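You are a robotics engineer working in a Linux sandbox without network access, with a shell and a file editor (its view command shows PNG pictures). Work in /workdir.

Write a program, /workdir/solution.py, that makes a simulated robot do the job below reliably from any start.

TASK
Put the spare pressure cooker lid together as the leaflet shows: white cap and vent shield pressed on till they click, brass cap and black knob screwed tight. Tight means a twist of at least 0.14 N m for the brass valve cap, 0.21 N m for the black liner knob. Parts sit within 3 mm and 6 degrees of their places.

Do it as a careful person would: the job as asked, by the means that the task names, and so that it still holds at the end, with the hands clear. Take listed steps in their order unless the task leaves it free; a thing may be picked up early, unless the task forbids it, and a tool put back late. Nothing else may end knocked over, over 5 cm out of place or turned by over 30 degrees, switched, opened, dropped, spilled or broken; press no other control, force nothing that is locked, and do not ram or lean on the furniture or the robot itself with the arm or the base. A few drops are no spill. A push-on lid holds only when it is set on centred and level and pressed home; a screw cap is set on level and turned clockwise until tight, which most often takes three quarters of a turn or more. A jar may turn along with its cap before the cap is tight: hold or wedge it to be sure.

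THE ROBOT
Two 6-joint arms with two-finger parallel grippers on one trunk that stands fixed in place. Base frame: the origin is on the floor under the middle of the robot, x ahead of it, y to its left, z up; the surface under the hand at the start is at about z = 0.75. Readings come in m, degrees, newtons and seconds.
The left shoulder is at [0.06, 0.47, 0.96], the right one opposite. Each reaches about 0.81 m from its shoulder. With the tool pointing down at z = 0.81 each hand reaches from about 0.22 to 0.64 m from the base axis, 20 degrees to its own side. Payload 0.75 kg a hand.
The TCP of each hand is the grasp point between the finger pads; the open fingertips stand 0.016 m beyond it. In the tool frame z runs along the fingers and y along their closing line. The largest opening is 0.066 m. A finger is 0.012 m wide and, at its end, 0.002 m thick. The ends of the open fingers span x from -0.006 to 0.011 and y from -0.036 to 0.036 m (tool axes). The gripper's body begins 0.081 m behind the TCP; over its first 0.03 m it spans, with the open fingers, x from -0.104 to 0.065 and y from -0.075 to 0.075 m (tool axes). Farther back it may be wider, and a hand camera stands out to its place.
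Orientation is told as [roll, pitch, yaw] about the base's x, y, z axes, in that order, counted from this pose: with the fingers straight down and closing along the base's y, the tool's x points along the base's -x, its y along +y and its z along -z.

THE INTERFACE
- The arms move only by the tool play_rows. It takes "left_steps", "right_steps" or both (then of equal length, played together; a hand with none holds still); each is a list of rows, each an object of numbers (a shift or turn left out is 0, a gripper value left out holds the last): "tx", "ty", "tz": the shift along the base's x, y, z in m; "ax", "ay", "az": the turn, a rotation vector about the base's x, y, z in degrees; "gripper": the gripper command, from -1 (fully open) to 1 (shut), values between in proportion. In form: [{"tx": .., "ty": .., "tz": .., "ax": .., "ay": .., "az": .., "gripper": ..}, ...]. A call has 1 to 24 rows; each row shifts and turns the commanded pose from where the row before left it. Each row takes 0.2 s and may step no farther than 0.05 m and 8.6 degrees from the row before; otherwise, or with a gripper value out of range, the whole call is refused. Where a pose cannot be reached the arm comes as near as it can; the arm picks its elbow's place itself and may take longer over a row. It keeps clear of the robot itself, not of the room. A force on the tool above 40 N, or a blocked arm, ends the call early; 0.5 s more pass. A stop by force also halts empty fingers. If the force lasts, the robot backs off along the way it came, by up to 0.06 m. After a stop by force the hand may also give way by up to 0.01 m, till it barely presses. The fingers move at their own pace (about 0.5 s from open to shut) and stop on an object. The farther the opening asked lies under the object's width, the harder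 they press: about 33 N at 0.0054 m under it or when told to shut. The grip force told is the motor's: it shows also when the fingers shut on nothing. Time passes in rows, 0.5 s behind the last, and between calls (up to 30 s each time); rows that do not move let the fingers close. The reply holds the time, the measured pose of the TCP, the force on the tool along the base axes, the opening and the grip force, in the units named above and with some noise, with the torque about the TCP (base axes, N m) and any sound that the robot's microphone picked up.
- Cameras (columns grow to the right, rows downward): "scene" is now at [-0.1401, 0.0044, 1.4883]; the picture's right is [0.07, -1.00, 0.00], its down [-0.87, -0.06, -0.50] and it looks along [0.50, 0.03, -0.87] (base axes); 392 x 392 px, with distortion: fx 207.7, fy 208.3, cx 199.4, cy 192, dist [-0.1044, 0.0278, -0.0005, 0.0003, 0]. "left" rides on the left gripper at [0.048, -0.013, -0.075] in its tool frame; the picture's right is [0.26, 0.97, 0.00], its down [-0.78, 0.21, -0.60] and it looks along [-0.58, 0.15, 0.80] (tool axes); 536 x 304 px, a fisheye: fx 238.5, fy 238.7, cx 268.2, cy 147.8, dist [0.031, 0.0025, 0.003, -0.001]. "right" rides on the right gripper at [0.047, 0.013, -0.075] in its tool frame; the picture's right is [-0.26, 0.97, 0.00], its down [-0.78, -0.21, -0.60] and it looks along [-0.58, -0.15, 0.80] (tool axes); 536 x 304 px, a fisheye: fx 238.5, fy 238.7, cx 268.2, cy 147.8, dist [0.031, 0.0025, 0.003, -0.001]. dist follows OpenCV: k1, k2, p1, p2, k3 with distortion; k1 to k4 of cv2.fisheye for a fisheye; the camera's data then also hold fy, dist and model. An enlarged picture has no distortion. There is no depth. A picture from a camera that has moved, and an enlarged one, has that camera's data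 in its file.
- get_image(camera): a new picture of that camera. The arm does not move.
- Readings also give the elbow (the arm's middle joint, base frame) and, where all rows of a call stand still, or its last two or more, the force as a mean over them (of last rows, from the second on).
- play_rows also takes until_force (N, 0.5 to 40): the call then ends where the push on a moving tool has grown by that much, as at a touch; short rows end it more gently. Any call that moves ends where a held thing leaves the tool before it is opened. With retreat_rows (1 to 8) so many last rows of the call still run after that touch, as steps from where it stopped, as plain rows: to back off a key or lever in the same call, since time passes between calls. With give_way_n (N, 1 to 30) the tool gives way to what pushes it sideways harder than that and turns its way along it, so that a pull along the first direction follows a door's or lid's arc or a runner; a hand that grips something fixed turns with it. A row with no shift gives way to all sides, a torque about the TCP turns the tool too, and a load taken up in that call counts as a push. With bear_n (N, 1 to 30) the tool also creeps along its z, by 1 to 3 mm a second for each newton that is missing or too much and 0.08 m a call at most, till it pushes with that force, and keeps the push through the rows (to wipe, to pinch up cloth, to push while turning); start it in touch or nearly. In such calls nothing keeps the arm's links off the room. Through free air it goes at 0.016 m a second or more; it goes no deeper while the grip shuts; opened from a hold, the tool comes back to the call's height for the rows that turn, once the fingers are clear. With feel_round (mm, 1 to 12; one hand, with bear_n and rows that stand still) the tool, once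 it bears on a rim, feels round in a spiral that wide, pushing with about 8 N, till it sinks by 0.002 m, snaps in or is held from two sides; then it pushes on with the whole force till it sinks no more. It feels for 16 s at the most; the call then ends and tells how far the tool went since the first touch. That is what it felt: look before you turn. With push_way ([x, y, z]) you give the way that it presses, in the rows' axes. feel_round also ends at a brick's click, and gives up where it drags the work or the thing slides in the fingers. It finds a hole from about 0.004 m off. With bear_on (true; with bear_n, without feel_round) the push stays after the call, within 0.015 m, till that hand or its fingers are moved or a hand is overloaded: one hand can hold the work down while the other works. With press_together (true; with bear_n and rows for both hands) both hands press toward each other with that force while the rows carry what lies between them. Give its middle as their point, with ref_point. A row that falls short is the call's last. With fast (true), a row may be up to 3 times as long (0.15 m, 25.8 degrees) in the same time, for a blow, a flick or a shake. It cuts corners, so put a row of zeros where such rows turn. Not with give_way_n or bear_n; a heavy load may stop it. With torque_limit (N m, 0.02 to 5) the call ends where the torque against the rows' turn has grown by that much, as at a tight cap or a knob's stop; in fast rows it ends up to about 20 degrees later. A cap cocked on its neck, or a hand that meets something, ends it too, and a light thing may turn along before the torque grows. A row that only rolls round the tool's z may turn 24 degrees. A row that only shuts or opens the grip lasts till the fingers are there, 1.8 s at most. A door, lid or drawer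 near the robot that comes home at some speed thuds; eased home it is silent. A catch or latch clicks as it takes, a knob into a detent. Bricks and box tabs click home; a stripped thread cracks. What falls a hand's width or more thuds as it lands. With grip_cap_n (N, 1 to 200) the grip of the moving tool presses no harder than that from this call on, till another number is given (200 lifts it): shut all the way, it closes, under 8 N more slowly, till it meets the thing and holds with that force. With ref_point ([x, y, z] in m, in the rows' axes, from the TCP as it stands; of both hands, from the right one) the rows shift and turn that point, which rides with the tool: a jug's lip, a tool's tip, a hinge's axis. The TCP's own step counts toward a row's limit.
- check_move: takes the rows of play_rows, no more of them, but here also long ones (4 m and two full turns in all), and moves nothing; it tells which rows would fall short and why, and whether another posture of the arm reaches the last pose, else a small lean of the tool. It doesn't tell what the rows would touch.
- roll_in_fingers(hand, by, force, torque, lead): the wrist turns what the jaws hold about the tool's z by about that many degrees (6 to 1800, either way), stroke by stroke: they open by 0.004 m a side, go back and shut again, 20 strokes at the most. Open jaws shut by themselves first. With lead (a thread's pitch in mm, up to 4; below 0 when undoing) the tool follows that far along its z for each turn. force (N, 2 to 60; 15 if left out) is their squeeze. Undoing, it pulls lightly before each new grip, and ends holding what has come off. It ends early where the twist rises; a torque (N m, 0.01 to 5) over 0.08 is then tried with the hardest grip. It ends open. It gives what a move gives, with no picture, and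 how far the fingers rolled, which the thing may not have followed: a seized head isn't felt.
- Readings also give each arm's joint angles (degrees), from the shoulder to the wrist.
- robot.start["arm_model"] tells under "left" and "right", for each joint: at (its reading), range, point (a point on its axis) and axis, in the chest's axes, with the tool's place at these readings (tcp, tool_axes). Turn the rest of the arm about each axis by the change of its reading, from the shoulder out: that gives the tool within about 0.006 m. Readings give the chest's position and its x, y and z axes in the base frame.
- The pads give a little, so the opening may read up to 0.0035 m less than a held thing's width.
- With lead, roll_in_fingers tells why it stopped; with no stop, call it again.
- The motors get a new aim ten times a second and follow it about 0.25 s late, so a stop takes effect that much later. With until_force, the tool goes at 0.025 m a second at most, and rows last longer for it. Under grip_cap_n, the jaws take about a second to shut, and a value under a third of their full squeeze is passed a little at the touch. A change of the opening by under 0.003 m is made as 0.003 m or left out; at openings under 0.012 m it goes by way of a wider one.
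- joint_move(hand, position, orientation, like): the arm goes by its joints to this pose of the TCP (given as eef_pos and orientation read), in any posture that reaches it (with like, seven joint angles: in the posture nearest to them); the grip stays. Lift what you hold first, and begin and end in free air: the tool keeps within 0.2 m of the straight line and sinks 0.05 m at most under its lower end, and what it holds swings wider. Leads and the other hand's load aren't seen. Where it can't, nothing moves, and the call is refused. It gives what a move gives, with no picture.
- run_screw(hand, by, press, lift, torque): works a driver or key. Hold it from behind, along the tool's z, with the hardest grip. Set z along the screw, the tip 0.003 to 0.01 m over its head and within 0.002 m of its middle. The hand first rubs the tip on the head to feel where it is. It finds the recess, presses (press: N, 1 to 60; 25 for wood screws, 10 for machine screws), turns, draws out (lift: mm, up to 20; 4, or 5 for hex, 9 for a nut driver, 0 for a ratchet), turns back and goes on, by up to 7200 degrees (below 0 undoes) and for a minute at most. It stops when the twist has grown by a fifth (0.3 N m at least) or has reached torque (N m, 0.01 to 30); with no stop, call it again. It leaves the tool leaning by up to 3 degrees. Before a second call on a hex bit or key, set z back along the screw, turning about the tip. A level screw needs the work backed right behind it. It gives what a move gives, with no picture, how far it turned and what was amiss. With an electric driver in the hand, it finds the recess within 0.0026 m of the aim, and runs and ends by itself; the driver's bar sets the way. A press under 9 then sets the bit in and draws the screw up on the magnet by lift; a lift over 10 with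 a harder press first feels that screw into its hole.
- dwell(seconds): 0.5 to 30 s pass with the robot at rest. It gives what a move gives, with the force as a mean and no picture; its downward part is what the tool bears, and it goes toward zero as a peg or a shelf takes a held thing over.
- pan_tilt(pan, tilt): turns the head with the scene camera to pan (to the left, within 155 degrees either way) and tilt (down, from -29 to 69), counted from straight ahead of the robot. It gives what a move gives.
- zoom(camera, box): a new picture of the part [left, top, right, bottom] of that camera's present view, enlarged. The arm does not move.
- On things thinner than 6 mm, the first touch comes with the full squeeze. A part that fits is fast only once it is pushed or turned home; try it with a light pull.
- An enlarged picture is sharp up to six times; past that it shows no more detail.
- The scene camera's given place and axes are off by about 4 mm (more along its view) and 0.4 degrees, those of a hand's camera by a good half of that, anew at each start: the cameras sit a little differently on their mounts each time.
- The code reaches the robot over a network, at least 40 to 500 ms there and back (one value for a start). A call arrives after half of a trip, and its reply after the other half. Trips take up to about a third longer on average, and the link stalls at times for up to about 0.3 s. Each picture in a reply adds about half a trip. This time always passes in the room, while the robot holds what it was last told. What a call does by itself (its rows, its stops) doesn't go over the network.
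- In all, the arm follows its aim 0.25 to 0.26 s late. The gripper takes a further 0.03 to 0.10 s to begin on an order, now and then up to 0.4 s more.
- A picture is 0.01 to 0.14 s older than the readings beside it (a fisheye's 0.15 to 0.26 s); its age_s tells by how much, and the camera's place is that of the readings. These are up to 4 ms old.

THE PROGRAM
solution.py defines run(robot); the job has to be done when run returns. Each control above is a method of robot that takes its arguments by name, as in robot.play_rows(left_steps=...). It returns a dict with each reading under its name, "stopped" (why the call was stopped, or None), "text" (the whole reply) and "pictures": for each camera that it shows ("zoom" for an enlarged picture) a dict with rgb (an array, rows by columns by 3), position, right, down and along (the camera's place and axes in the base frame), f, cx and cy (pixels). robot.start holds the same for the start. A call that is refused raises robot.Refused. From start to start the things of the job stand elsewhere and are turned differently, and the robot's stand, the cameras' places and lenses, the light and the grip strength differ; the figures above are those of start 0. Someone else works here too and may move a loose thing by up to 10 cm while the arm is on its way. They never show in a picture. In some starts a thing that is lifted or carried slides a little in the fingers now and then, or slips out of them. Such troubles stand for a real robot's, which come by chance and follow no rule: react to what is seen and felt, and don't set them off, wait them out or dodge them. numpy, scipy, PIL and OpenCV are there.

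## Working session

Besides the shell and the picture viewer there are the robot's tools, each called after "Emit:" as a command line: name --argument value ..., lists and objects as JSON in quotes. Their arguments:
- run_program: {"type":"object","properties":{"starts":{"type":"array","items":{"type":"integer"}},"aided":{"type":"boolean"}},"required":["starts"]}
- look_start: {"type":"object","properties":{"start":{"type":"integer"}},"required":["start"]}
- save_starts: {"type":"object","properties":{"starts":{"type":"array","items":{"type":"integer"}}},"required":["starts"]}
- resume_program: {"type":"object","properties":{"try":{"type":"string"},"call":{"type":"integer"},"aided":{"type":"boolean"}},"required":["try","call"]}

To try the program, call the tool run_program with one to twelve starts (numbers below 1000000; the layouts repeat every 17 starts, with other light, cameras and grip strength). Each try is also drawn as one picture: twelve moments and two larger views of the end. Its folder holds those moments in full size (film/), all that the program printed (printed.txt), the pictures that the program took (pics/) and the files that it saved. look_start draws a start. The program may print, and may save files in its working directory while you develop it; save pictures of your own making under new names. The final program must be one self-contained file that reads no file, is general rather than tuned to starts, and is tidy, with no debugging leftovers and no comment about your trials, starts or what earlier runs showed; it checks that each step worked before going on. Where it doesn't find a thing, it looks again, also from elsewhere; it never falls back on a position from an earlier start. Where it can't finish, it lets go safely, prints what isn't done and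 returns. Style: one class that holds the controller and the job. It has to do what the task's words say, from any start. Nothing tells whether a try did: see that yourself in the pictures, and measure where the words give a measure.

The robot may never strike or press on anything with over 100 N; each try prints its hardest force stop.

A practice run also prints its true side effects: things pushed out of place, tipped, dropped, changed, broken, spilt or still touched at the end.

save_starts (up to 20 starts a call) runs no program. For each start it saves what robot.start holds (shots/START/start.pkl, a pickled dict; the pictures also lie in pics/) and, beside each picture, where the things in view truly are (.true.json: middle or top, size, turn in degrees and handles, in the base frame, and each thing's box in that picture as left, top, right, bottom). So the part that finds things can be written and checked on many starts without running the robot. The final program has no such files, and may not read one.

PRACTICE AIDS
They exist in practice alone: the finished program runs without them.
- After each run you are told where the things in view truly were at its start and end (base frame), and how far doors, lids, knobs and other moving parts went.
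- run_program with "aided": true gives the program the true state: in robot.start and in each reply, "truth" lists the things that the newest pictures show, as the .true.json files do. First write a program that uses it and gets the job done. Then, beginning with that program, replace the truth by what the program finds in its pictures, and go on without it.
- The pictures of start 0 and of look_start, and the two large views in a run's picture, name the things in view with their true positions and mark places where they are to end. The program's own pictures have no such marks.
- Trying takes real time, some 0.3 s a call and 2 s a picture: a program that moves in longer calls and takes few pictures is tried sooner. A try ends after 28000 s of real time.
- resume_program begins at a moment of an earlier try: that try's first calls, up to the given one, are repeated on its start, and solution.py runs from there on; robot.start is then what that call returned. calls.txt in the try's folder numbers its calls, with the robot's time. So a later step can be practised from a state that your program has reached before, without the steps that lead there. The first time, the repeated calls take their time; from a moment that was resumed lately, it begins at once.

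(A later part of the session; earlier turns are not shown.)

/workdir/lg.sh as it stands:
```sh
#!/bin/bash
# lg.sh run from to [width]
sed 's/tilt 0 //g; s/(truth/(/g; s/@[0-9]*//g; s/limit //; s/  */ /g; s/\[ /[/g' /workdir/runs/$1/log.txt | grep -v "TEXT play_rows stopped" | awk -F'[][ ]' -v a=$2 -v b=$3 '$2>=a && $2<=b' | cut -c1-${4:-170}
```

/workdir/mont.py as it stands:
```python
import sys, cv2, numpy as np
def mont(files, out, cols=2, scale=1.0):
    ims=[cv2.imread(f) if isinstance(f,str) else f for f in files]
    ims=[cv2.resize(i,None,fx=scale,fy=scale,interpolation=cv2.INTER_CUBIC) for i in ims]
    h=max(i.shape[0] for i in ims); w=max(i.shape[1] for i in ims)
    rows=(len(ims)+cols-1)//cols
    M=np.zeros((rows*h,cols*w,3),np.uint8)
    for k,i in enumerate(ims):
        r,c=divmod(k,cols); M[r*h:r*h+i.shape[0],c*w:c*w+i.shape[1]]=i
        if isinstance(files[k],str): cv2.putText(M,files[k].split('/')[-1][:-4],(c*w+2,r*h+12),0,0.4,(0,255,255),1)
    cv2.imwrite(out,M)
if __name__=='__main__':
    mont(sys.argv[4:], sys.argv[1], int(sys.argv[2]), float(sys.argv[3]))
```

Emit:
run_program --starts '[2011,2018,2019,2013,2021,2022]' --aided true

```text
start 2011: the program ran to its end; ended at 2104 s after 1063 calls; force stops 0; side effects: none; picture: runs/062_start2011/film.png
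truly, at the start (base frame, m): red float middle [0.405, -0.042, 0.774], turned -33.0 degrees; safety valve plunger middle [0.365, -0.082, 0.763], turned -84.0 degrees; blue sealing ring middle [0.588, 0.21, 0.772], turned -90.0 degrees; aluminum liner plate middle [0.619, -0.306, 0.771], turned -74.0 degrees; white float cap middle [0.413, 0.113, 0.769], turned -38.0 degrees; brass valve cap middle [0.426, -0.312, 0.776], turned -112.0 degrees; vent shield middle [0.394, -0.185, 0.774], turned 161.0 degrees; black liner knob middle [0.335, -0.202, 0.76], turned 153.0 degrees; spare cooker lid middle [0.538, -0.07, 0.797], turned -90.0 degrees; green prep board middle [0.563, -0.07, 0.762], turned -90.0 degrees
truly, at the end (base frame, m): red float middle [0.558, -0.136, 0.811], turned -10.0 degrees; safety valve plunger middle [0.474, -0.093, 0.811], turned -51.0 degrees; blue sealing ring middle [0.525, -0.091, 0.808], turned -125.0 degrees; aluminum liner plate middle [0.525, -0.091, 0.815], turned -87.0 degrees; white float cap middle [0.558, -0.136, 0.823], turned -78.0 degrees; brass valve cap middle [0.474, -0.093, 0.816], turned -20.0 degrees; vent shield middle [0.556, -0.046, 0.811], turned 93.0 degrees; black liner knob middle [0.526, -0.091, 0.834], turned 35.0 degrees; tray divider middle [0.373, 0.691, 0.788], turned -90.0 degrees; tray divider middle [0.338, 0.691, 0.788], turned -90.0 degrees; linen tray middle [0.583, 0.691, 0.775], turned -90.0 degrees

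start 2018: the program ran to its end; ended at 2259 s after 1126 calls; force stops 0; side effects: none; picture: runs/062_start2018/film.png
truly, at the start (base frame, m): red float middle [0.438, 0.228, 0.774], turned -118.0 degrees; safety valve plunger middle [0.36, -0.093, 0.763], turned 53.0 degrees; blue sealing ring middle [0.581, 0.304, 0.772], turned -100.0 degrees; aluminum liner plate middle [0.569, -0.25, 0.771], turned -74.0 degrees; white float cap middle [0.36, 0.043, 0.757], turned -81.0 degrees; brass valve cap middle [0.35, -0.024, 0.764], turned 167.0 degrees; vent shield middle [0.352, -0.184, 0.762], turned 117.0 degrees; black liner knob middle [0.383, -0.367, 0.768], turned -44.0 degrees; spare cooker lid middle [0.538, -0.02, 0.797], turned -90.0 degrees; green prep board middle [0.563, -0.02, 0.762], turned -90.0 degrees
truly, at the end (base frame, m): red float middle [0.54, -0.079, 0.811], turned 135.0 degrees; safety valve plunger middle [0.466, -0.022, 0.811], turned 102.0 degrees; blue sealing ring middle [0.517, -0.03, 0.808], turned -160.0 degrees; aluminum liner plate middle [0.517, -0.029, 0.815], turned -97.0 degrees; white float cap middle [0.54, -0.079, 0.823], turned -71.0 degrees; brass valve cap middle [0.465, -0.022, 0.816], turned 92.0 degrees; vent shield middle [0.555, 0.01, 0.811], turned -171.0 degrees; black liner knob middle [0.517, -0.029, 0.834], turned 148.0 degrees; tray divider middle [0.373, 0.741, 0.788], turned -90.0 degrees; tray divider middle [0.338, 0.741, 0.788], turned -90.0 degrees; linen tray middle [0.583, 0.741, 0.775], turned -90.0 degrees
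brass cap: the brass cap does not go into its seat

start 2019: the program ran to its end; ended at 2056 s after 1091 calls; force stops 0; side effects: none; picture: runs/062_start2019/film.png
truly, at the start (base frame, m): red float middle [0.402, 0.014, 0.774], turned -37.0 degrees; safety valve plunger middle [0.355, -0.053, 0.763], turned 103.0 degrees; blue sealing ring middle [0.618, 0.403, 0.772], turned 67.0 degrees; aluminum liner plate middle [0.592, -0.196, 0.771], turned -12.0 degrees; white float cap middle [0.363, 0.289, 0.757], turned 166.0 degrees; brass valve cap middle [0.411, -0.209, 0.776], turned 144.0 degrees; vent shield middle [0.435, -0.284, 0.774], turned -22.0 degrees; black liner knob middle [0.355, -0.104, 0.76], turned 43.0 degrees; spare cooker lid middle [0.538, 0.03, 0.797], turned -90.0 degrees; green prep board middle [0.563, 0.03, 0.762], turned -90.0 degrees
truly, at the end (base frame, m): red float middle [0.566, 0.002, 0.811], turned -6.0 degrees; safety valve plunger middle [0.478, 0.034, 0.811], turned 126.0 degrees; blue sealing ring middle [0.529, 0.043, 0.808], turned 1.0 degrees; aluminum liner plate middle [0.53, 0.042, 0.815], turned -80.0 degrees; white float cap middle [0.566, 0.002, 0.823], turned 145.0 degrees; brass valve cap middle [0.478, 0.034, 0.816], turned 92.0 degrees; vent shield middle [0.554, 0.091, 0.811], turned 80.0 degrees; black liner knob middle [0.529, 0.042, 0.834], turned 48.0 degrees; tray divider middle [0.373, 0.791, 0.788], turned -90.0 degrees; tray divider middle [0.338, 0.791, 0.788], turned -90.0 degrees

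start 2013: the program ran to its end; ended at 1929 s after 1047 calls; force stops 0; side effects: none; picture: runs/062_start2013/film.png
truly, at the start (base frame, m): red float middle [0.479, 0.032, 0.774], turned -16.0 degrees; safety valve plunger middle [0.515, -0.011, 0.775], turned 35.0 degrees; blue sealing ring middle [0.611, 0.181, 0.772], turned 12.0 degrees; aluminum liner plate middle [0.628, -0.392, 0.771], turned -90.0 degrees; white float cap middle [0.345, -0.117, 0.76], turned -115.0 degrees; brass valve cap middle [0.4, -0.506, 0.776], turned 86.0 degrees; vent shield middle [0.353, -0.229, 0.762], turned -165.0 degrees; black liner knob middle [0.406, -0.366, 0.772], turned 168.0 degrees; spare cooker lid middle [0.538, -0.17, 0.797], turned -90.0 degrees; green prep board middle [0.563, -0.17, 0.762], turned -90.0 degrees
truly, at the end (base frame, m): red float middle [0.559, -0.232, 0.811], turned -75.0 degrees; safety valve plunger middle [0.475, -0.19, 0.811], turned 127.0 degrees; blue sealing ring middle [0.526, -0.187, 0.808], turned -52.0 degrees; aluminum liner plate middle [0.526, -0.187, 0.815], turned -87.0 degrees; white float cap middle [0.559, -0.232, 0.823], turned -37.0 degrees; brass valve cap middle [0.475, -0.191, 0.816], turned -77.0 degrees; vent shield middle [0.556, -0.142, 0.811], turned -65.0 degrees; black liner knob middle [0.527, -0.188, 0.834], turned 30.0 degrees; tray divider middle [0.373, 0.591, 0.788], turned -90.0 degrees; tray divider middle [0.338, 0.591, 0.788], turned -90.0 degrees; linen tray middle [0.583, 0.591, 0.775], turned -90.0 degrees
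red float: the fingers do not get round the red float

start 2021: the program ran to its end; ended at 2696 s after 1238 calls; force stops 0; side effects: none; picture: runs/062_start2021/film.png
truly, at the start (base frame, m): red float middle [0.374, -0.076, 0.762], turned 112.0 degrees; safety valve plunger middle [0.352, 0.006, 0.763], turned -178.0 degrees; blue sealing ring middle [0.608, 0.349, 0.772], turned -175.0 degrees; aluminum liner plate middle [0.576, -0.344, 0.771], turned 36.0 degrees; white float cap middle [0.453, 0.289, 0.769], turned 69.0 degrees; brass valve cap middle [0.36, -0.264, 0.763], turned -84.0 degrees; vent shield middle [0.427, -0.191, 0.774], turned -31.0 degrees; black liner knob middle [0.354, -0.187, 0.76], turned 62.0 degrees; spare cooker lid middle [0.538, 0.03, 0.797], turned -90.0 degrees; green prep board middle [0.563, 0.03, 0.762], turned -90.0 degrees
truly, at the end (base frame, m): red float middle [0.572, 0.013, 0.811], turned -179.0 degrees; safety valve plunger middle [0.481, 0.037, 0.811], turned 163.0 degrees; blue sealing ring middle [0.532, 0.049, 0.808], turned 140.0 degrees; aluminum liner plate middle [0.532, 0.049, 0.815], turned -74.0 degrees; white float cap middle [0.572, 0.013, 0.824], turned -7.0 degrees; brass valve cap middle [0.481, 0.037, 0.816], turned 108.0 degrees; vent shield middle [0.552, 0.1, 0.811], turned 55.0 degrees; black liner knob middle [0.532, 0.05, 0.834], turned -81.0 degrees; tray divider middle [0.373, 0.791, 0.788], turned -90.0 degrees; tray divider middle [0.338, 0.791, 0.788], turned -90.0 degrees
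vent shield: no hand can bring the vent shield to its place
black knob: the lid is not where it was
black knob: the lid is not where it was

start 2022: the program ran to its end; ended at 1824 s after 983 calls; force stops 0; side effects: none; picture: runs/062_start2022/film.png
truly, at the start (base frame, m): red float middle [0.36, -0.053, 0.762], turned 103.0 degrees; safety valve plunger middle [0.386, -0.269, 0.763], turned 148.0 degrees; blue sealing ring middle [0.599, 0.295, 0.772], turned 93.0 degrees; aluminum liner plate middle [0.683, -0.389, 0.771], turned -173.0 degrees; white float cap middle [0.381, -0.017, 0.757], turned 171.0 degrees; brass valve cap middle [0.455, -0.372, 0.776], turned 113.0 degrees; vent shield middle [0.366, -0.317, 0.763], turned 86.0 degrees; black liner knob middle [0.435, -0.501, 0.767], turned 106.0 degrees; spare cooker lid middle [0.538, -0.07, 0.797], turned -90.0 degrees; green prep board middle [0.563, -0.07, 0.762], turned -90.0 degrees
truly, at the end (base frame, m): red float middle [0.551, -0.123, 0.811], turned 125.0 degrees; safety valve plunger middle [0.476, -0.067, 0.811], turned -110.0 degrees; blue sealing ring middle [0.528, -0.074, 0.808], turned 33.0 degrees; aluminum liner plate middle [0.527, -0.074, 0.815], turned -97.0 degrees; white float cap middle [0.551, -0.123, 0.823], turned -170.0 degrees; brass valve cap middle [0.475, -0.067, 0.816], turned -134.0 degrees; vent shield middle [0.564, -0.035, 0.811], turned -141.0 degrees; black liner knob middle [0.527, -0.074, 0.834], turned -140.0 degrees; tray divider middle [0.373, 0.691, 0.788], turned -90.0 degrees; tray divider middle [0.338, 0.691, 0.788], turned -90.0 degrees; linen tray middle [0.583, 0.691, 0.775], turned -90.0 degrees
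draw liner plate the lid is not where it was
```

```bash
cd /workdir && for s in 2011 2018 2019 2013 2021 2022; do echo == $s; ./lg.sh 062_start$s 0 1999 200 | grep "MISS\|PRINT\|STOPPED\|FINDLID\|REFOUND"; done
```

```text
== 2011
[13 18s] FINDLID True [540.5 -70.2 796.1] lean 0.0 az -174 yaw 0.2 ( [538. -70. 797.] yaw -90.0 )
[170 390s] MISS [2. -0.8 -0. -0. 0. -1.9] ( [523. -104. 797.] yaw -88.0 )
[326 658s] MISS [2.3 1.8 -0. 0. 0. -6.1] ( [541. -108. 797.] yaw -84.0 )
[516 1014s] STOPPED play_rows stopped in row 8 (right hand): the torque grew by the amount asked; the commanded pose is now the measured one
[559 1079s] MISS [0.1 1.8 -0. -0. 0. 0.3] ( [574. -75. 797.] yaw -90.0 )
[645 1214s] FINDLID True [535.3 -74.6 796.1] lean 0.0 az -180 yaw -7.3 ( [539. -73. 797.] yaw -98.0 )
[648 1222s] REFOUND [534.7 -74. 796.3] lean 0.1 az 136 yaw -8.1 ( [539. -73. 797.] yaw -98.0 )
[709 1332s] FINDLID True [537.1 -73.9 796. ] lean 0.0 az -104 yaw -7.1 ( [539. -72. 797.] yaw -97.0 )
[712 1341s] REFOUND [535. -72.9 796.2] lean 0.3 az 139 yaw -7.9 ( [539. -72. 797.] yaw -97.0 )
[732 1374s] MISS [0.1 5. -0. 0. -0. 10.5] ( [505. -88. 797.] yaw -101.0 )
[807 1495s] FINDLID True [536.5 -77.1 796.1] lean 0.0 az 166 yaw 5.6 ( [538. -76. 797.] yaw -85.0 )
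[810 1513s] REFOUND [534.6 -76.2 796. ] lean 0.6 az 154 yaw 4.8 ( [538. -76. 797.] yaw -85.0 )
[1011 2008s] STOPPED play_rows stopped in row 17 (right hand): the torque grew by the amount asked; the commanded pose is now the measured one
[1057 2073s] FINDLID True [524.2 -92.8 796.1] lean 0.0 az -158 yaw -104.7 ( [526. -91. 797.] yaw -88.0 )
[1059 2090s] REFOUND [521.6 -90.6 796.5] lean 0.5 az -40 yaw -104.6 ( [526. -91. 797.] yaw -88.0 )
== 2018
[13 19s] FINDLID True [530.4 -19.7 796.2] lean 0.1 az -27 yaw -0.2 ( [538. -20. 797.] yaw -90.0 )
[122 290s] MISS [2. 3.2 -0. 0. 0. 2. ] ( [571. -22. 797.] yaw -92.0 )
[279 572s] MISS [-0.9 5.9 -0. 0. 0. -2.4] ( [565. -2. 797.] yaw -87.0 )
[426 812s] PRINT brass cap: the brass cap does not go into its seat
[564 1103s] STOPPED play_rows stopped in row 14 (right hand): the torque grew by the amount asked; the commanded pose is now the measured one
[613 1179s] MISS [7.3 -3. -0. 0. 0. -0.5] ( [563. -2. 797.] yaw -90.0 )
[681 1296s] FINDLID True [541.6 -26. 796.2] lean 0.1 az -21 yaw -7.5 ( [543. -23. 797.] yaw -97.0 )
[684 1306s] REFOUND [542.8 -26.7 796.5] lean 0.5 az 134 yaw -7.9 ( [543. -23. 797.] yaw -97.0 )
[727 1386s] FINDLID True [543.2 -26. 796.3] lean 0.2 az -18 yaw -7.5 ( [543. -23. 797.] yaw -97.0 )
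[730 1396s] REFOUND [541.4 -25.5 796. ] lean 0.3 az 107 yaw -7.7 ( [543. -23. 797.] yaw -97.0 )
[746 1424s] MISS [1.9 4.6 -0. 0. 0. 2. ] ( [547. 9. 797.] yaw -92.0 )
[826 1560s] FINDLID True [533.8 -16.7 796.3] lean 0.1 az -23 yaw -5.3 ( [534. -14. 797.] yaw -95.0 )
[829 1580s] REFOUND [533.2 -17.3 796.5] lean 0.5 az 126 yaw -5.6 ( [534. -14. 797.] yaw -95.0 )
[1066 2145s] STOPPED play_rows stopped in row 15 (right hand): the torque grew by the amount asked; the commanded pose is now the measured one
[1118 2223s] FINDLID True [516.2 -32. 796.2] lean 0.1 az -7 yaw -8.3 ( [517. -29. 797.] yaw -98.0 )
[1121 2244s] REFOUND [515.9 -32.4 796.5] lean 0.6 az 133 yaw -8.7 ( [517. -29. 797.] yaw -98.0 )
== 2019
[13 17s] FINDLID True [539.5 25.6 796.2] lean 0.1 az 84 yaw 0.2 ( [538. 30. 797.] yaw -90.0 )
[107 236s] MISS [2.1 -1.8 -0. 0. -0. -5.7] ( [565. 52. 797.] yaw -84.0 )
[270 520s] MISS [0.5 -3.4 -0. 0. 0. -5.3] ( [510. 9. 797.] yaw -84.0 )
[495 935s] STOPPED play_rows stopped in row 18 (left hand): the torque grew by the amount asked; the commanded pose is now the measured one
[538 996s] MISS [3.7 0.6 -0. 0. -0. 3.8] ( [500. 17. 797.] yaw -94.0 )
[678 1214s] FINDLID True [535.9 36.3 796.2] lean 0.1 az 80 yaw 2.6 ( [537. 33. 797.] yaw -88.0 )
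[681 1222s] REFOUND [536.8 36.4 796.8] lean 0.3 az 37 yaw 2.3 ( [537. 33. 797.] yaw -88.0 )
[723 1286s] FINDLID True [537.1 36.5 796.2] lean 0.1 az 62 yaw 2.6 ( [537. 33. 797.] yaw -88.0 )
[726 1296s] REFOUND [537.1 36.2 796.8] lean 0.3 az 31 yaw 2.3 ( [537. 33. 797.] yaw -88.0 )
[748 1340s] MISS [-2.7 3.9 -0. -0. -0. 6.9] ( [511. 4. 797.] yaw -97.0 )
[818 1459s] FINDLID True [534.8 24.9 796.2] lean 0.1 az 66 yaw 0.3 ( [535. 22. 797.] yaw -90.0 )
[821 1477s] REFOUND [535.4 24.9 796.8] lean 0.3 az 57 yaw 0.0 ( [535. 22. 797.] yaw -90.0 )
[1033 1957s] STOPPED play_rows stopped in row 19 (left hand): the torque grew by the amount asked; the commanded pose is now the measured one
[1083 2023s] FINDLID True [529.6 45.3 796.2] lean 0.1 az 75 yaw 9.5 ( [529. 42. 797.] yaw -81.0 )
[1086 2042s] REFOUND [529. 45.1 796.9] lean 0.3 az 22 yaw 9.1 ( [529. 42. 797.] yaw -81.0 )
== 2013
[13 18s] FINDLID True [538.1 -170.1 796.1] lean 0.0 az 48 yaw 0.0 ( [538. -170. 797.] yaw -90.0 )
[101 203s] MISS [0.7 1.1 -0. 0. 0. 9.3] ( [513. -144. 797.] yaw -99.0 )
[152 287s] PRINT red float: the fingers do not get round the red float
[320 570s] MISS [1.8 1.9 -0. 0. 0. 3.6] ( [517. -141. 797.] yaw -93.0 )
[484 871s] STOPPED play_rows stopped in row 6 (right hand): the torque grew by the amount asked; the commanded pose is now the measured one
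[530 932s] MISS [2.9 3.2 -0. 0. 0. 0.2] ( [569. -183. 797.] yaw -90.0 )
[597 1034s] FINDLID True [540. -172.9 796.1] lean 0.0 az 57 yaw -7.2 ( [538. -176. 797.] yaw -97.0 )
[599 1041s] REFOUND [541. -172.2 796.5] lean 0.2 az 140 yaw -7.4 ( [538. -176. 797.] yaw -97.0 )
[690 1180s] FINDLID True [542. -173.2 796.1] lean 0.1 az 8 yaw -127.6 ( [538. -176. 797.] yaw -97.0 )
[692 1193s] REFOUND [541. -172.2 796.8] lean 0.4 az 146 yaw -127.9 ( [538. -176. 797.] yaw -97.0 )
[716 1254s] MISS [-0.5 4.2 -0. 0. 0. 2.9] ( [513. -199. 797.] yaw -92.0 )
[792 1369s] FINDLID True [540.8 -171.2 796. ] lean 0.0 az -3 yaw 9.9 ( [537. -174. 797.] yaw -80.0 )
[794 1384s] REFOUND [540.7 -171.1 795.9] lean 0.3 az -176 yaw 9.8 ( [537. -174. 797.] yaw -80.0 )
[961 1772s] STOPPED play_rows stopped in row 23 (right hand): the torque grew by the amount asked; the commanded pose is now the measured one
[1003 1854s] STOPPED play_rows stopped in row 9 (right hand): the torque grew by the amount asked; the commanded pose is now the measured one
[1041 1902s] FINDLID True [528.5 -185.2 796.1] lean 0.0 az 56 yaw 3.2 ( [527. -188. 797.] yaw -87.0 )
[1043 1918s] REFOUND [528.5 -182.8 796.5] lean 0.2 az -77 yaw 3.3 ( [527. -188. 797.] yaw -87.0 )
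== 2021
[13 18s] FINDLID True [538.1 27.7 796.1] lean 0.0 az 107 yaw 0.1 ( [538. 30. 797.] yaw -90.0 )
[119 306s] MISS [2.8 -0.2 -0. -0. -0. -1.1] ( [500. 37. 797.] yaw -89.0 )
[255 552s] MISS [4.9 4.5 -0. -0. -0. -1.4] ( [517. 58. 797.] yaw -89.0 )
[505 1060s] STOPPED play_rows stopped in row 22 (left hand): the torque grew by the amount asked; the commanded pose is now the measured one
[551 1140s] MISS [5.6 3.7 -0. -0. -0. 7.1] ( [543. 62. 797.] yaw -97.0 )
[575 1192s] PRINT vent shield: no hand can bring the vent shield to its place
[674 1401s] FINDLID True [540.5 31.3 796.1] lean 0.1 az 118 yaw -3.0 ( [537. 37. 797.] yaw -93.0 )
[677 1411s] REFOUND [542.3 31. 797. ] lean 0.1 az 155 yaw -3.4 ( [537. 37. 797.] yaw -93.0 )
[733 1507s] FINDLID True [542. 33. 796.1] lean 0.0 az 66 yaw -2.7 ( [537. 39. 797.] yaw -93.0 )
[736 1525s] REFOUND [543.2 33.1 795.9] lean 0.3 az 171 yaw -2.9 ( [537. 39. 797.] yaw -93.0 )
[753 1560s] MISS [3.9 -4.7 -0. -0. -0. -4. ] ( [569. 48. 797.] yaw -86.0 )
[872 1786s] FINDLID True [543.6 27.7 796.1] lean 0.0 az 88 yaw -114.1 ( [538. 33. 797.] yaw -84.0 )
[875 1806s] REFOUND [544. 27.2 796.5] lean 0.2 az 104 yaw -115.0 ( [538. 33. 797.] yaw -84.0 )
[897 1854s] PRINT black knob: the lid is not where it was
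[918 1892s] FINDLID True [542.7 27.4 796.1] lean 0.0 az 93 yaw -114.3 ( [538. 33. 797.] yaw -84.0 )
[1148 2511s] STOPPED play_rows stopped in row 4 (left hand): the torque grew by the amount asked; the commanded pose is now the measured one
[1165 2538s] PRINT black knob: the lid is not where it was
[1176 2555s] FINDLID True [537.7 42.9 796.1] lean 0.1 az 99 yaw 15.2 ( [533. 49. 797.] yaw -76.0 )
[1191 2602s] STOPPED play_rows stopped in row 5 (left hand): the torque grew by the amount asked; the commanded pose is now the measured one
[1230 2659s] FINDLID True [536.6 43.9 796.1] lean 0.1 az 100 yaw -103.6 ( [532. 50. 797.] yaw -76.0 )
[1233 2679s] REFOUND [537.5 43.5 796.9] lean 0.2 az 112 yaw -105.7 ( [532. 50. 797.] yaw -76.0 )
== 2022
[17 18s] FINDLID True [525.7 -72. 796.2] lean 0.1 az -5 yaw -0.1 ( [538. -70. 797.] yaw -90.0 )
[129 283s] MISS [2.3 3.3 -0. 0. 0. 0.7] ( [569. -84. 797.] yaw -91.0 )
[237 433s] MISS [-3.6 6.3 -0. 0. 0. -0. ] ( [505. -78. 797.] yaw -90.0 )
[413 736s] STOPPED play_rows stopped in row 11 (right hand): the torque grew by the amount asked; the commanded pose is now the measured one
[461 800s] MISS [0.2 5.1 -0. 0. 0. 7.1] ( [571. -87. 797.] yaw -97.0 )
[566 980s] FINDLID True [549.1 -73.3 796.3] lean 0.1 az -1 yaw -10.9 ( [540. -76. 797.] yaw -101.0 )
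[569 988s] REFOUND [550.1 -74.5 796.5] lean 0.6 az 124 yaw -11.0 ( [540. -76. 797.] yaw -101.0 )
[625 1077s] FINDLID True [551.8 -73.5 796.3] lean 0.1 az -2 yaw 115.2 ( [541. -76. 797.] yaw -101.0 )
[628 1092s] REFOUND [548.9 -74.9 795.8] lean 0.7 az 102 yaw 116.6 ( [541. -76. 797.] yaw -101.0 )
[634 1107s] PRINT draw liner plate the lid is not where it was
[645 1120s] FINDLID True [551.4 -73.4 796.2] lean 0.1 az -8 yaw 99.7 ( [541. -76. 797.] yaw -101.0 )
[648 1135s] MISS [31.5 16.6 -0. 0. -0. -99.2] ( [541. -76. 797.] yaw -101.0 )
[733 1285s] FINDLID True [549.4 -69.9 796.2] lean 0.1 az 5 yaw -13.1 ( [539. -72. 797.] yaw -103.0 )
[736 1302s] REFOUND [548.5 -70.7 796.4] lean 0.6 az 124 yaw -13.1 ( [539. -72. 797.] yaw -103.0 )
[931 1740s] STOPPED play_rows stopped in row 10 (right hand): the torque grew by the amount asked; the commanded pose is now the measured one
[975 1792s] FINDLID True [537.7 -71.5 796.2] lean 0.1 az 6 yaw -7.5 ( [527. -74. 797.] yaw -98.0 )
[978 1811s] REFOUND [536.1 -72.5 796.3] lean 0.6 az 131 yaw -7.7 ( [527. -74. 797.] yaw -98.0 )
```

```bash
cd /workdir && ./lg.sh 062_start2021 1125 1195 220; echo; ./lg.sh 062_start2021 551 600 220
```

```text
[1125 2446s] fingers 48.0 -> 48.6 F 0.0
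[1128 2452s] lidfit 0.36 [0.01 0.62 -0.1 0.38 0.12 -2.15]
[1129 2458s] settle 1x 0.8 [0.8 -0.2 0.2 -0.3 -0.6 -0. ] 
[1130 2459s] fingers 0.0 -> 30.9 F 33.2
[1130 2459s] gripped ( [535. 47. 798.] yaw -77.0 )
[1131 2466s] TWIST 107 False push 4 total 2038 F [-10.8 5.2 4.2] M [0.09 0.1 0.15] q [-33. 58. 43. -30. 68. 72.] ( [534. 47. 835.] yaw 52.0 ) ( [534. 47. 797.] yaw -77.0 )
[1132 2468s] lower to 0.0 push 0 -> -0.2 [0.1 0. -0.2 0.2 0.1 0. ] F [-11.9 8.2 1.8] M [-0.26 -0.07 0.05]
[1133 2470s] fingers 48.0 -> 48.0 F 0.0
[1136 2475s] lidfit 0.39 [-0.71 -0.12 0.02 -0.21 -0.09 -0.33]
[1138 2483s] settle 2x 0.4 [-0.1 0.2 -0.6 -0.1 -0.2 0. ] 
[1139 2485s] fingers 0.0 -> 30.6 F 32.9
[1139 2485s] gripped ( [535. 47. 797.] yaw -77.0 )
[1140 2492s] TWIST 107 False push 4 total 2145 F [-11.8 5.6 4.6] M [-0.15 -0.04 0.19] q [-33. 58. 43. -30. 68. 71.] ( [534. 47. 834.] yaw -55.0 ) ( [534. 47. 797.] yaw -77.0 )
[1141 2493s] lower to 0.0 push 0 -> -0.1 [-0. 0.1 -0.1 0. -0. -0.1] F [0.1 1. 3.5] M [-0.01 0.13 -0.1 ]
[1142 2495s] fingers 48.0 -> 47.7 F 0.0
[1145 2500s] lidfit 0.38 [0.26 0.31 -0.12 0.2 -0.1 -0.16]
[1146 2507s] settle 1x 0.7 [-0.1 -0.6 0.6 -0.4 -0.7 0.2] 
[1147 2508s] fingers 0.0 -> 30.9 F 32.1
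[1147 2508s] gripped ( [534. 47. 797.] yaw -77.0 )
[1148 2511s] STOPPED play_rows stopped in row 4 (left hand): the torque grew by the amount asked; the commanded pose is now the measured one
[1149 2512s] TWIST 107 True push 4 total 2160 F [-0.1 0.1 1.6] M [0.45 0.06 0.34] q [-49. 50. 58. 32. 53. -61.] ( [533. 49. 834.] yaw -71.0 ) ( [533. 49. 797.] yaw -76.0 )
[1150 2513s] lower to 0.0 push 0 -> 0.1 [0.2 0. 0.1 0.1 0.1 -0.1] F [-1.6 -0.4 3. ] M [0.34 0.22 0.25]
[1151 2514s] fingers 48.0 -> 47.7 F 0.1
[1154 2518s] lidfit 0.36 [-1.52 1.9 -0.26 0.05 -0.02 0.25]
[1155 2524s] settle 1x 0.6 [-0.5 -0. 0.6 -0.1 -0.3 0.1] 
[1156 2526s] fingers 0.0 -> 30.9 F 32.7
[1156 2526s] gripped ( [533. 49. 797.] yaw -76.0 )
[1160 2531s] TIGHTEN True [0.14 0.24 0.3 0.46] ( [533. 49. 797.] yaw -76.0 )
[1161 2533s] lower to 0.0 push 0 -> 0.0 [-0.1 -0.1 0. -0. -0. -0.3] F [9. -9.7 -5.8] M [0.03 0.02 -0.04]
[1162 2535s] fingers 48.0 -> 48.6 F 0.2
[1165 2538s] lidfit 0.34 [-0.34 -0.25 0.14 0.02 0.01 -0.06]
[1165 2538s] PRINT black knob: the lid is not where it was
[1165 2538s] RECOVER
[1176 2555s] FINDLID True [537.7 42.9 796.1] lean 0.1 az 99 yaw 15.2 ( [533. 49. 797.] yaw -76.0 )
[1179 2575s] lidfit 0.48 [0.85 -0.1 0.99 -0.46 -0.43 -1.32]
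[1181 2582s] lidfit 0.55 [-2.57 -0.12 -0.43 0.58 0.74 -0.36]
[1181 2582s] SITS black knob -0.6 score 0.69 col 1.00 [0.3 -0.5 -0.6 0.1 -0.1 0. ] ( [533. 49. 834.] yaw -78.0 ) ( [533. 49. 797.] yaw -76.0 )
[1182 2586s] fingers 48.0 -> 48.6 F 0.0
[1185 2592s] loose 0.68 [2.53 0.67 0.52 -0.02 -0.36 -0. ]
[1187 2594s] loose 0.69 [-0.15 -0.18 0.24 0.03 0.07 0. ]
[1187 2594s] settle 0x 0.9 [0.3 0.1 -1.4 0. -0. 0.1] 
[1189 2598s] settle 1x 0.2 [0.1 0. -0.3 -0.1 -0.1 0.1] 
[1190 2600s] fingers 0.0 -> 30.9 F 33.3
[1190 2600s] gripped ( [533. 49. 797.] yaw -76.0 )
[1191 2602s] STOPPED play_rows stopped in row 5 (left hand): the torque grew by the amount asked; the commanded pose is now the measured one
[1192 2603s] TWIST 102 True push 4 total 2175 F [6.9 -8.4 1.3] M [0.28 0.24 0.17] q [-48. 51. 54. 25. 58. -55.] ( [532. 50. 834.] yaw -78.0 ) ( [532. 50. 797.] yaw -75.0 )
[1193 2605s] lower to 0.0 push 0 -> 0.0 [0.2 -0.1 0. -0. -0.1 0. ] F [1.4 -2.9 6.9] M [0.19 0.27 0.13]
[1194 2607s] fingers 48.0 -> 48.6 F 0.0

[551 1140s] lidfit 0.72 [0.49 -0.09 -0.47 0.01 0.02 -6.32]
[551 1140s] DRAWN [553.1 58.8 796. ] [547.6 55.1 796.8] lean 0.0 az -64 yaw -7.6 ( [543. 62. 797.] yaw -97.0 )
[551 1140s] MISS [5.6 3.7 -0. -0. -0. 7.1] ( [543. 62. 797.] yaw -97.0 )
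[551 1140s] DRAW [547.6 55.1 796.8] lean 0.0 az -64 yaw -7.6 -> [542. 24.5 796. ]
[552 1142s] fingers 23.9 -> 24.0 F 0.0
[555 1148s] lidfit 0.61 [-1.97 -0.57 0.38 0.05 0.23 -0.17]
[557 1152s] lidfit 0.58 [0.24 0.19 0.44 -0.17 -0.06 0.07]
[557 1152s] settle 0x 1.0 [0.2 -0.1 -1.7 -0.2 0.2 0.3] 
[561 1160s] settle 3x 0.6 [-0.3 -0.3 -0.6 0.1 -0. -0.2] 
[562 1161s] fingers 0.0 -> 6.9 F 33.1
[563 1166s] dragged left [-36. 47. 69. -35. 37. 56.] [-0.4 -5.8 -0. -0.4 -0.2 0.1] F [-14.9 12.3 5.7] M [-0.09 -0.12 0.06] ( [537. 37. 798.] yaw -93.0 )
[564 1167s] lower to 0.0 push 0 -> 0.1 [-0.1 -0.1 0.1 0.1 -0.2 -0.4] F [-6.7 5.1 3.4] M [0.02 -0.17 -0.03]
[565 1170s] fingers 13.5 -> 14.1 F 0.1
[565 1170s] released
[568 1173s] lidfit 0.63 [-0.35 0.36 -0.67 0.17 0.07 -2.43]
[568 1173s] DRAWN [542. 24.5 796. ] [540.2 30.3 796.9] lean 0.3 az -15 yaw -3.5 ( [537. 37. 797.] yaw -93.0 )
[575 1192s] board [564. 26.4 761.9] lean 0.0 az -129 yaw 0.3
[575 1192s] inspect vent shield True [762. -676.4 762.9] lean 90.2 ( [452. -268. 774.] yaw -37.0 )
[575 1192s] PLAN none vent shield
[575 1192s] PLAN none vent shield
[575 1192s] PLAN none vent shield
[575 1192s] PLAN none vent shield
[575 1192s] PLAN none vent shield
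[575 1192s] PLAN none vent shield
[575 1192s] PLAN none vent shield
[575 1192s] PLAN none vent shield
[575 1192s] PLAN none vent shield
[575 1192s] PLAN none vent shield
[575 1192s] PLAN none vent shield
[575 1192s] PLAN none vent shield
[575 1192s] PLAN none vent shield
[575 1192s] PLAN none vent shield
[575 1192s] PLAN none vent shield
[575 1192s] PLAN none vent shield
[575 1192s] PLAN none vent shield
[575 1192s] PLAN none vent shield
[575 1192s] PLAN none vent shield
[575 1192s] PLAN none vent shield
[575 1192s] PLAN none vent shield
[575 1192s] PLAN none vent shield
[575 1192s] PLAN none vent shield
[575 1192s] PLAN none vent shield
[575 1192s] PLAN none vent shield
[575 1192s] PLAN none vent shield
[575 1192s] PLAN none vent shield
[575 1192s] PLAN none vent shield
[575 1192s] PLAN none vent shield
[575 1192s] PLAN none vent shield
[575 1192s] PLAN none vent shield
[575 1192s] PLAN none vent shield
[575 1192s] PLAN none vent shield
[575 1192s] PRINT vent shield: no hand can bring the vent shield to its place
[575 1192s] RECOVER
[585 1243s] inspect vent shield False ( [452. -268. 774.] yaw -37.0 )
[596 1251s] leads [('vent shield', [(0.7, array([457., -274., 774.])), (0.61, array([533., 134., 775.]))])]
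[599 1264s] board [564. 26.4 761.9] lean 0.0 az -129 yaw 0.3
[599 1264s] inspect vent shield True [452.2 -272.2 776.3] lean 0.2 ( [452. -268. 774.] yaw -37.0 )
[599 1264s] PLAN vent shield right stage pitch -5 q pick [27. 35. 92. -1. 58. -3.] put [60. 36. 94. 2. 55. 14.] [270. -90. 750.] lean 0.0 az 45 yaw 15.0
[600 1266s] fingers 42.0 -> 43.5 F 0.1
```

```bash
cd /workdir && ./lg.sh 062_start2018 340 450 200 | grep -v settle
```

```text
[340 676s] lower to 1.0 push 0 -> 0.4 [-0.2 -0.4 0.4 -0. 0.1 -0.2] F [-1.9 -1.4 2.8] M [-0.08 0.01 0.02]
[341 677s] fingers 26.0 -> 25.6 F 0.1
[341 677s] released ( [488. -23. 811.] yaw 114.0 )
[343 680s] lidfit 0.58 [-0.13 -0.14 -0.03 -0.07 0.21 -0.01]
[343 680s] SITS plunger -0.4 score 0.61 col 1.00 [0.1 -0. -0.4 -0.1 0.3 -0. ] ( [488. -23. 811.] yaw 114.0 ) ( [540. -22. 797.] yaw -89.0 )
[343 680s] FITTED plunger real 472
[345 685s] board [561.9 -21.8 761.8] lean 0.0 az -8 yaw -0.3
[345 685s] inspect brass cap True [313.6 31.5 765. ] lean 0.4 ( [313. 32. 764.] yaw 170.0 )
[345 685s] PLAN brass cap right last pitch 25 q pick [57. 45. 80. 28. 42. -67.] put [47. 45. 68. -1. 43. 2.] [487.1 -24.3 806.5] lean 0.4 az 133 yaw -59.9
[346 687s] fingers 43.0 -> 42.6 F 0.0
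[349 694s] loose 0.72 [-1.81 1.06 -0.36 0.22 0.38 0. ]
[351 697s] loose 0.66 [-0.07 -0.12 0.05 -0.05 0.03 -0. ]
[355 704s] fingers 0.0 -> 25.9 F 21.1
[357 706s] held 0.56 [0.12 -0.01 -1.19 0.15 -1.08 -0.07]
[360 712s] held 0.47 [0.14 0.03 -0.06 0. 0.12 0. ]
[361 712s] lidfit 0.58 [-0.28 0.04 0.27 0. 0.05 0.09]
[365 719s] held 0.47 [0.12 0.04 -0.18 -0.05 0.08 0.03]
[366 719s] lidfit 0.58 [0.27 0.1 -0.14 -0.04 0. -0.02]
[373 733s] lower to 2.5 push 0 -> 4.1 [0. -0.1 4.1 -0.3 -0.2 0.2] F [-2.7 -2.2 2.2] M [-0.15 0.05 -0.02]
[374 735s] lower to 0.0 push 0 -> 4.1 [0.4 1. 4.1 0.1 -0.3 -0. ] F [-0.5 -0.1 4.7] M [-0.21 0.17 -0.03]
[376 736s] held 0.45 [0.78 0.08 -0.3 0.48 -5.71 -0.12]
[377 736s] lidfit 0.53 [0.12 -0.04 0.1 -0.01 -0.22 -0.12]
[386 753s] lower to 2.5 push 0 -> 3.7 [0.1 0. 3.7 -0.3 -0.3 0.3] F [1.6 2.6 1.5] M [-0.24 0.05 -0.03]
[387 755s] lower to 0.0 push 0 -> 2.8 [-0.1 0.1 2.8 -0.1 -0.1 0.1] F [-5.5 -6.7 3.4] M [0.08 0.04 -0.01]
[388 756s] lower to -2.5 push 0 -> 2.1 [0.1 0.2 2.1 -0. -0.1 -0.1] F [-1.5 -0.5 7.3] M [-0.18 0.21 -0.04]
[390 758s] held 0.49 [0.03 -0.04 0.14 0.34 -0.17 -0.13]
[391 758s] lidfit 0.55 [-0.11 0.03 -0.04 0.03 -0.02 -0.08]
[394 765s] lower to 2.5 push 0 -> 3.9 [0.2 0. 3.9 0.2 0.1 -0.2] F [-7.3 -8.1 1. ] M [0.19 -0.06 -0.02]
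[395 766s] lower to 0.0 push 0 -> 3.4 [0.2 -0. 3.4 0.1 -0. 0. ] F [-1.7 -0.7 2.6] M [-0.16 0.11 0.01]
[396 768s] lower to -2.5 push 0 -> 2.5 [-0.3 0.2 2.5 0.1 -0. 0.3] F [0.6 1. 6. ] M [-0.22 0.04 0. ]
[398 770s] held 0.52 [0.34 0.04 0.16 0.04 -0.38 0.01]
[399 770s] lidfit 0.56 [0.43 0.12 0.1 0.02 0.08 -0.04]
[403 778s] lower to 2.5 push 0 -> 3.7 [0.4 -0.2 3.7 0. 0. 0. ] F [-6. -8.4 0.2] M [0.08 0.01 -0.01]
[404 780s] lower to 0.0 push 0 -> 2.3 [0.7 -0. 2.3 -0.1 0.1 -0.2] F [-7.5 -8.2 2.6] M [0.25 -0.2 -0.01]
[405 781s] lower to -2.5 push 0 -> 2.1 [1. 0.1 2.1 0.1 -0.2 0.1] F [3. 4.6 10.4] M [-0.24 0.13 -0.02]
[407 783s] held 0.51 [0.08 0. -0.09 0.27 0.16 -0.08]
[408 783s] lidfit 0.56 [0.11 0.04 -0.26 -0. -0.08 -0.01]
[410 788s] lower to 2.5 push 0 -> 4.9 [0.4 -0.3 4.9 -0. -0.1 -0.5] F [-2.1 -1.6 1.7] M [-0.05 0.19 -0.02]
[411 790s] lower to 0.0 push 0 -> 2.4 [0.3 -0.4 2.4 -0.1 -0.1 0.1] F [0.2 0.9 6.2] M [-0.28 0.07 0.03]
[412 791s] lower to -2.5 push 0 -> 2.3 [0.4 -0.4 2.3 -0.1 -0.1 0. ] F [-8.7 -9. 6.1] M [0.1 -0.05 -0.02]
[414 793s] held 0.51 [0.13 0. -0.06 -0. 0.25 0. ]
[415 793s] lidfit 0.55 [-0.09 0.15 0.27 -0.04 -0.04 -0.23]
[423 807s] lower to 2.5 push 0 -> 3.8 [0.9 0.7 3.8 0.2 -0.2 -0.1] F [3.4 3. 2.5] M [-0.13 0.2 -0.01]
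[424 809s] lower to 0.0 push 0 -> 2.7 [0.5 1.2 2.7 0.3 -0.2 0.3] F [-1.3 -1.7 2. ] M [0.08 -0.04 0.03]
[425 811s] lower to -2.5 push 0 -> 2.0 [0.9 1.4 2. 0.3 -0.3 -0.1] F [-2.2 -1.1 7.3] M [0.02 0.04 -0.06]
[426 812s] PRINT brass cap: the brass cap does not go into its seat
[426 812s] RECOVER
[432 823s] held 0.56 [-0.82 -0.21 0.91 -1.16 5.24 0.36]
[435 829s] held 0.57 [-0.04 -0.02 0.12 -0.1 -0.01 0.04]
[438 835s] lower to 0.0 push 0 -> 1.3 [0.1 0.2 1.3 0.1 0.3 -0.4] F [-1.3 -3.6 6.8] M [-0.02 0.24 -0.04]
[439 837s] lower to -2.0 push 0 -> 1.2 [0.4 1.6 1.2 0.3 0. -0.1] F [-1. -2.4 6.9] M [-0.14 0.1 0.14]
[440 838s] fingers 43.0 -> 43.5 F 0.1
[440 838s] released ( [272. 0. 764.] yaw 177.0 )
[444 848s] board [561.9 -21.8 761.8] lean 0.0 az -8 yaw -0.3
[444 848s] inspect brass cap True [272.3 0.3 764.6] lean 0.5 ( [272. 0. 764.] yaw 177.0 )
[444 848s] PLAN brass cap right last pitch 25 q pick [57. 40. 90. 33. 43. -86.] put [47. 45. 68. -2. 42. 3.] [487.5 -23.5 806.6] lean 0.6 az 146 yaw -75.3
[445 850s] fingers 43.0 -> 43.5 F 0.2
[449 858s] loose 0.74 [-2.45 1.37 0.15 0.24 0.74 0.02]
```

```bash
cd /workdir && ./lg.sh 062_start2018 450 490 200 | grep -v settle | head -30; grep -n "vent shield" runs/062_start2021/log.txt | head -8 | cut -c1-330; ls runs/062_start2021/v057*; python3 mont.py tmp/m.jpg 3 1 runs/062_start2021/v0575_insp.jpg runs/062_start2021/v1165_lid.jpg runs/062_start2021/v1145_lid.jpg
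```

```text
[451 861s] loose 0.71 [0.13 0.17 0.36 0.07 -0.09 -0.01]
[453 865s] fingers 0.0 -> 25.9 F 20.4
[455 868s] held 0.54 [0.13 -0.05 -0.93 0.33 -1.07 -0.15]
[458 874s] held 0.50 [0.07 -0.05 0.08 -0.01 0.12 -0. ]
[459 874s] lidfit 0.59 [-0.09 0.05 -0.48 0.02 0.28 0.39]
[464 883s] held 0.51 [0.07 -0.01 -0.1 0.08 0.01 -0.03]
[465 883s] lidfit 0.59 [-0.01 -0.01 0.35 0.02 0.02 -0.06]
[470 894s] lower to 2.5 push 0 -> 1.8 [-0.1 -0. 1.8 0.1 0.3 -0.1] F [-1.8 -0.7 1.9] M [-0.08 0.16 -0.02]
[471 895s] lower to 0.0 push 0 -> 0.7 [-0.1 0.3 0.7 0.1 0.2 0. ] F [-4.6 -4.6 3.8] M [-0.12 0.09 -0.04]
[472 897s] lower to -2.5 push 0 -> 0.4 [0.4 0.8 0.4 0.3 -0. 0.3] F [0.8 0.8 10.1] M [-0.29 0.2 0.05]
[473 898s] lower to -5.0 push 0 -> 0.3 [0.9 1.2 0.3 0.5 -0. -0.1] F [-4.4 -2.7 10.2] M [-0.18 0.23 -0.07]
[474 900s] lower to 0.0 push 5 -> 0.0 [-0.2 0.1 0. 0.1 0.1 -0.2] F [-2.9 -2.6 5.5] M [0.14 -0.13 -0.06]
[475 903s] TWIST 60 False push 5 total 60 F [-7.2 -12.5 6.5] M [0.12 -0.05 0.09] q [54. 58. 42. -24. 70. 73.] ( [489. -21. 821.] yaw 39.0 ) ( [541. -21. 797.] yaw -90.0 )
[476 905s] lower to 0.0 push 0 -> 0.1 [-0.1 -0. 0.1 -0.1 0.1 0.2] F [-11.1 -15.3 1. ] M [0.05 -0.24 0.07]
[477 906s] fingers 43.0 -> 42.9 F 0.0
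[479 910s] fingers 43.0 -> 42.9 F 0.1
[483 918s] loose 0.69 [-0.58 1.62 0.06 0.13 0.16 -0.01]
[485 921s] loose 0.62 [0.04 0.01 -0.18 0.28 0.17 -0.01]
2:[22 18s] leads [('red float', [(0.81, array([375., -79., 762.]))]), ('white cap', [(0.58, array([452., 285., 769.])), (0.56, array([524., 121., 772.]))]), ('plunger', [(0.8, array([352.,   3., 763.])), (0.8, array([352.,   3., 763.]))]), ('brass cap', [(0.75, array([ 362., -267.,  763.])), (0.74, array([ 362., -267.,  763.]))]
6:[66 161s] inspect vent shield False (truth [ 452. -268.  774.] tilt 0 yaw -37.0 @66)
7:[70 174s] inspect vent shield False (truth [ 452. -268.  774.] tilt 0 yaw -37.0 @70)
9:[79 202s] inspect vent shield True [ 735.9 -625.7  763.4] lean 90.1 (truth [ 452. -268.  774.] tilt 0 yaw -37.0 @79)
351:[575 1192s] inspect vent shield True [ 762.  -676.4  762.9] lean 90.2 (truth [ 452. -268.  774.] tilt 0 yaw -37.0 @575)
352:[575 1192s] PLAN none vent shield
353:[575 1192s] PLAN none vent shield
354:[575 1192s] PLAN none vent shield
runs/062_start2021/v0575_insp.jpg
```

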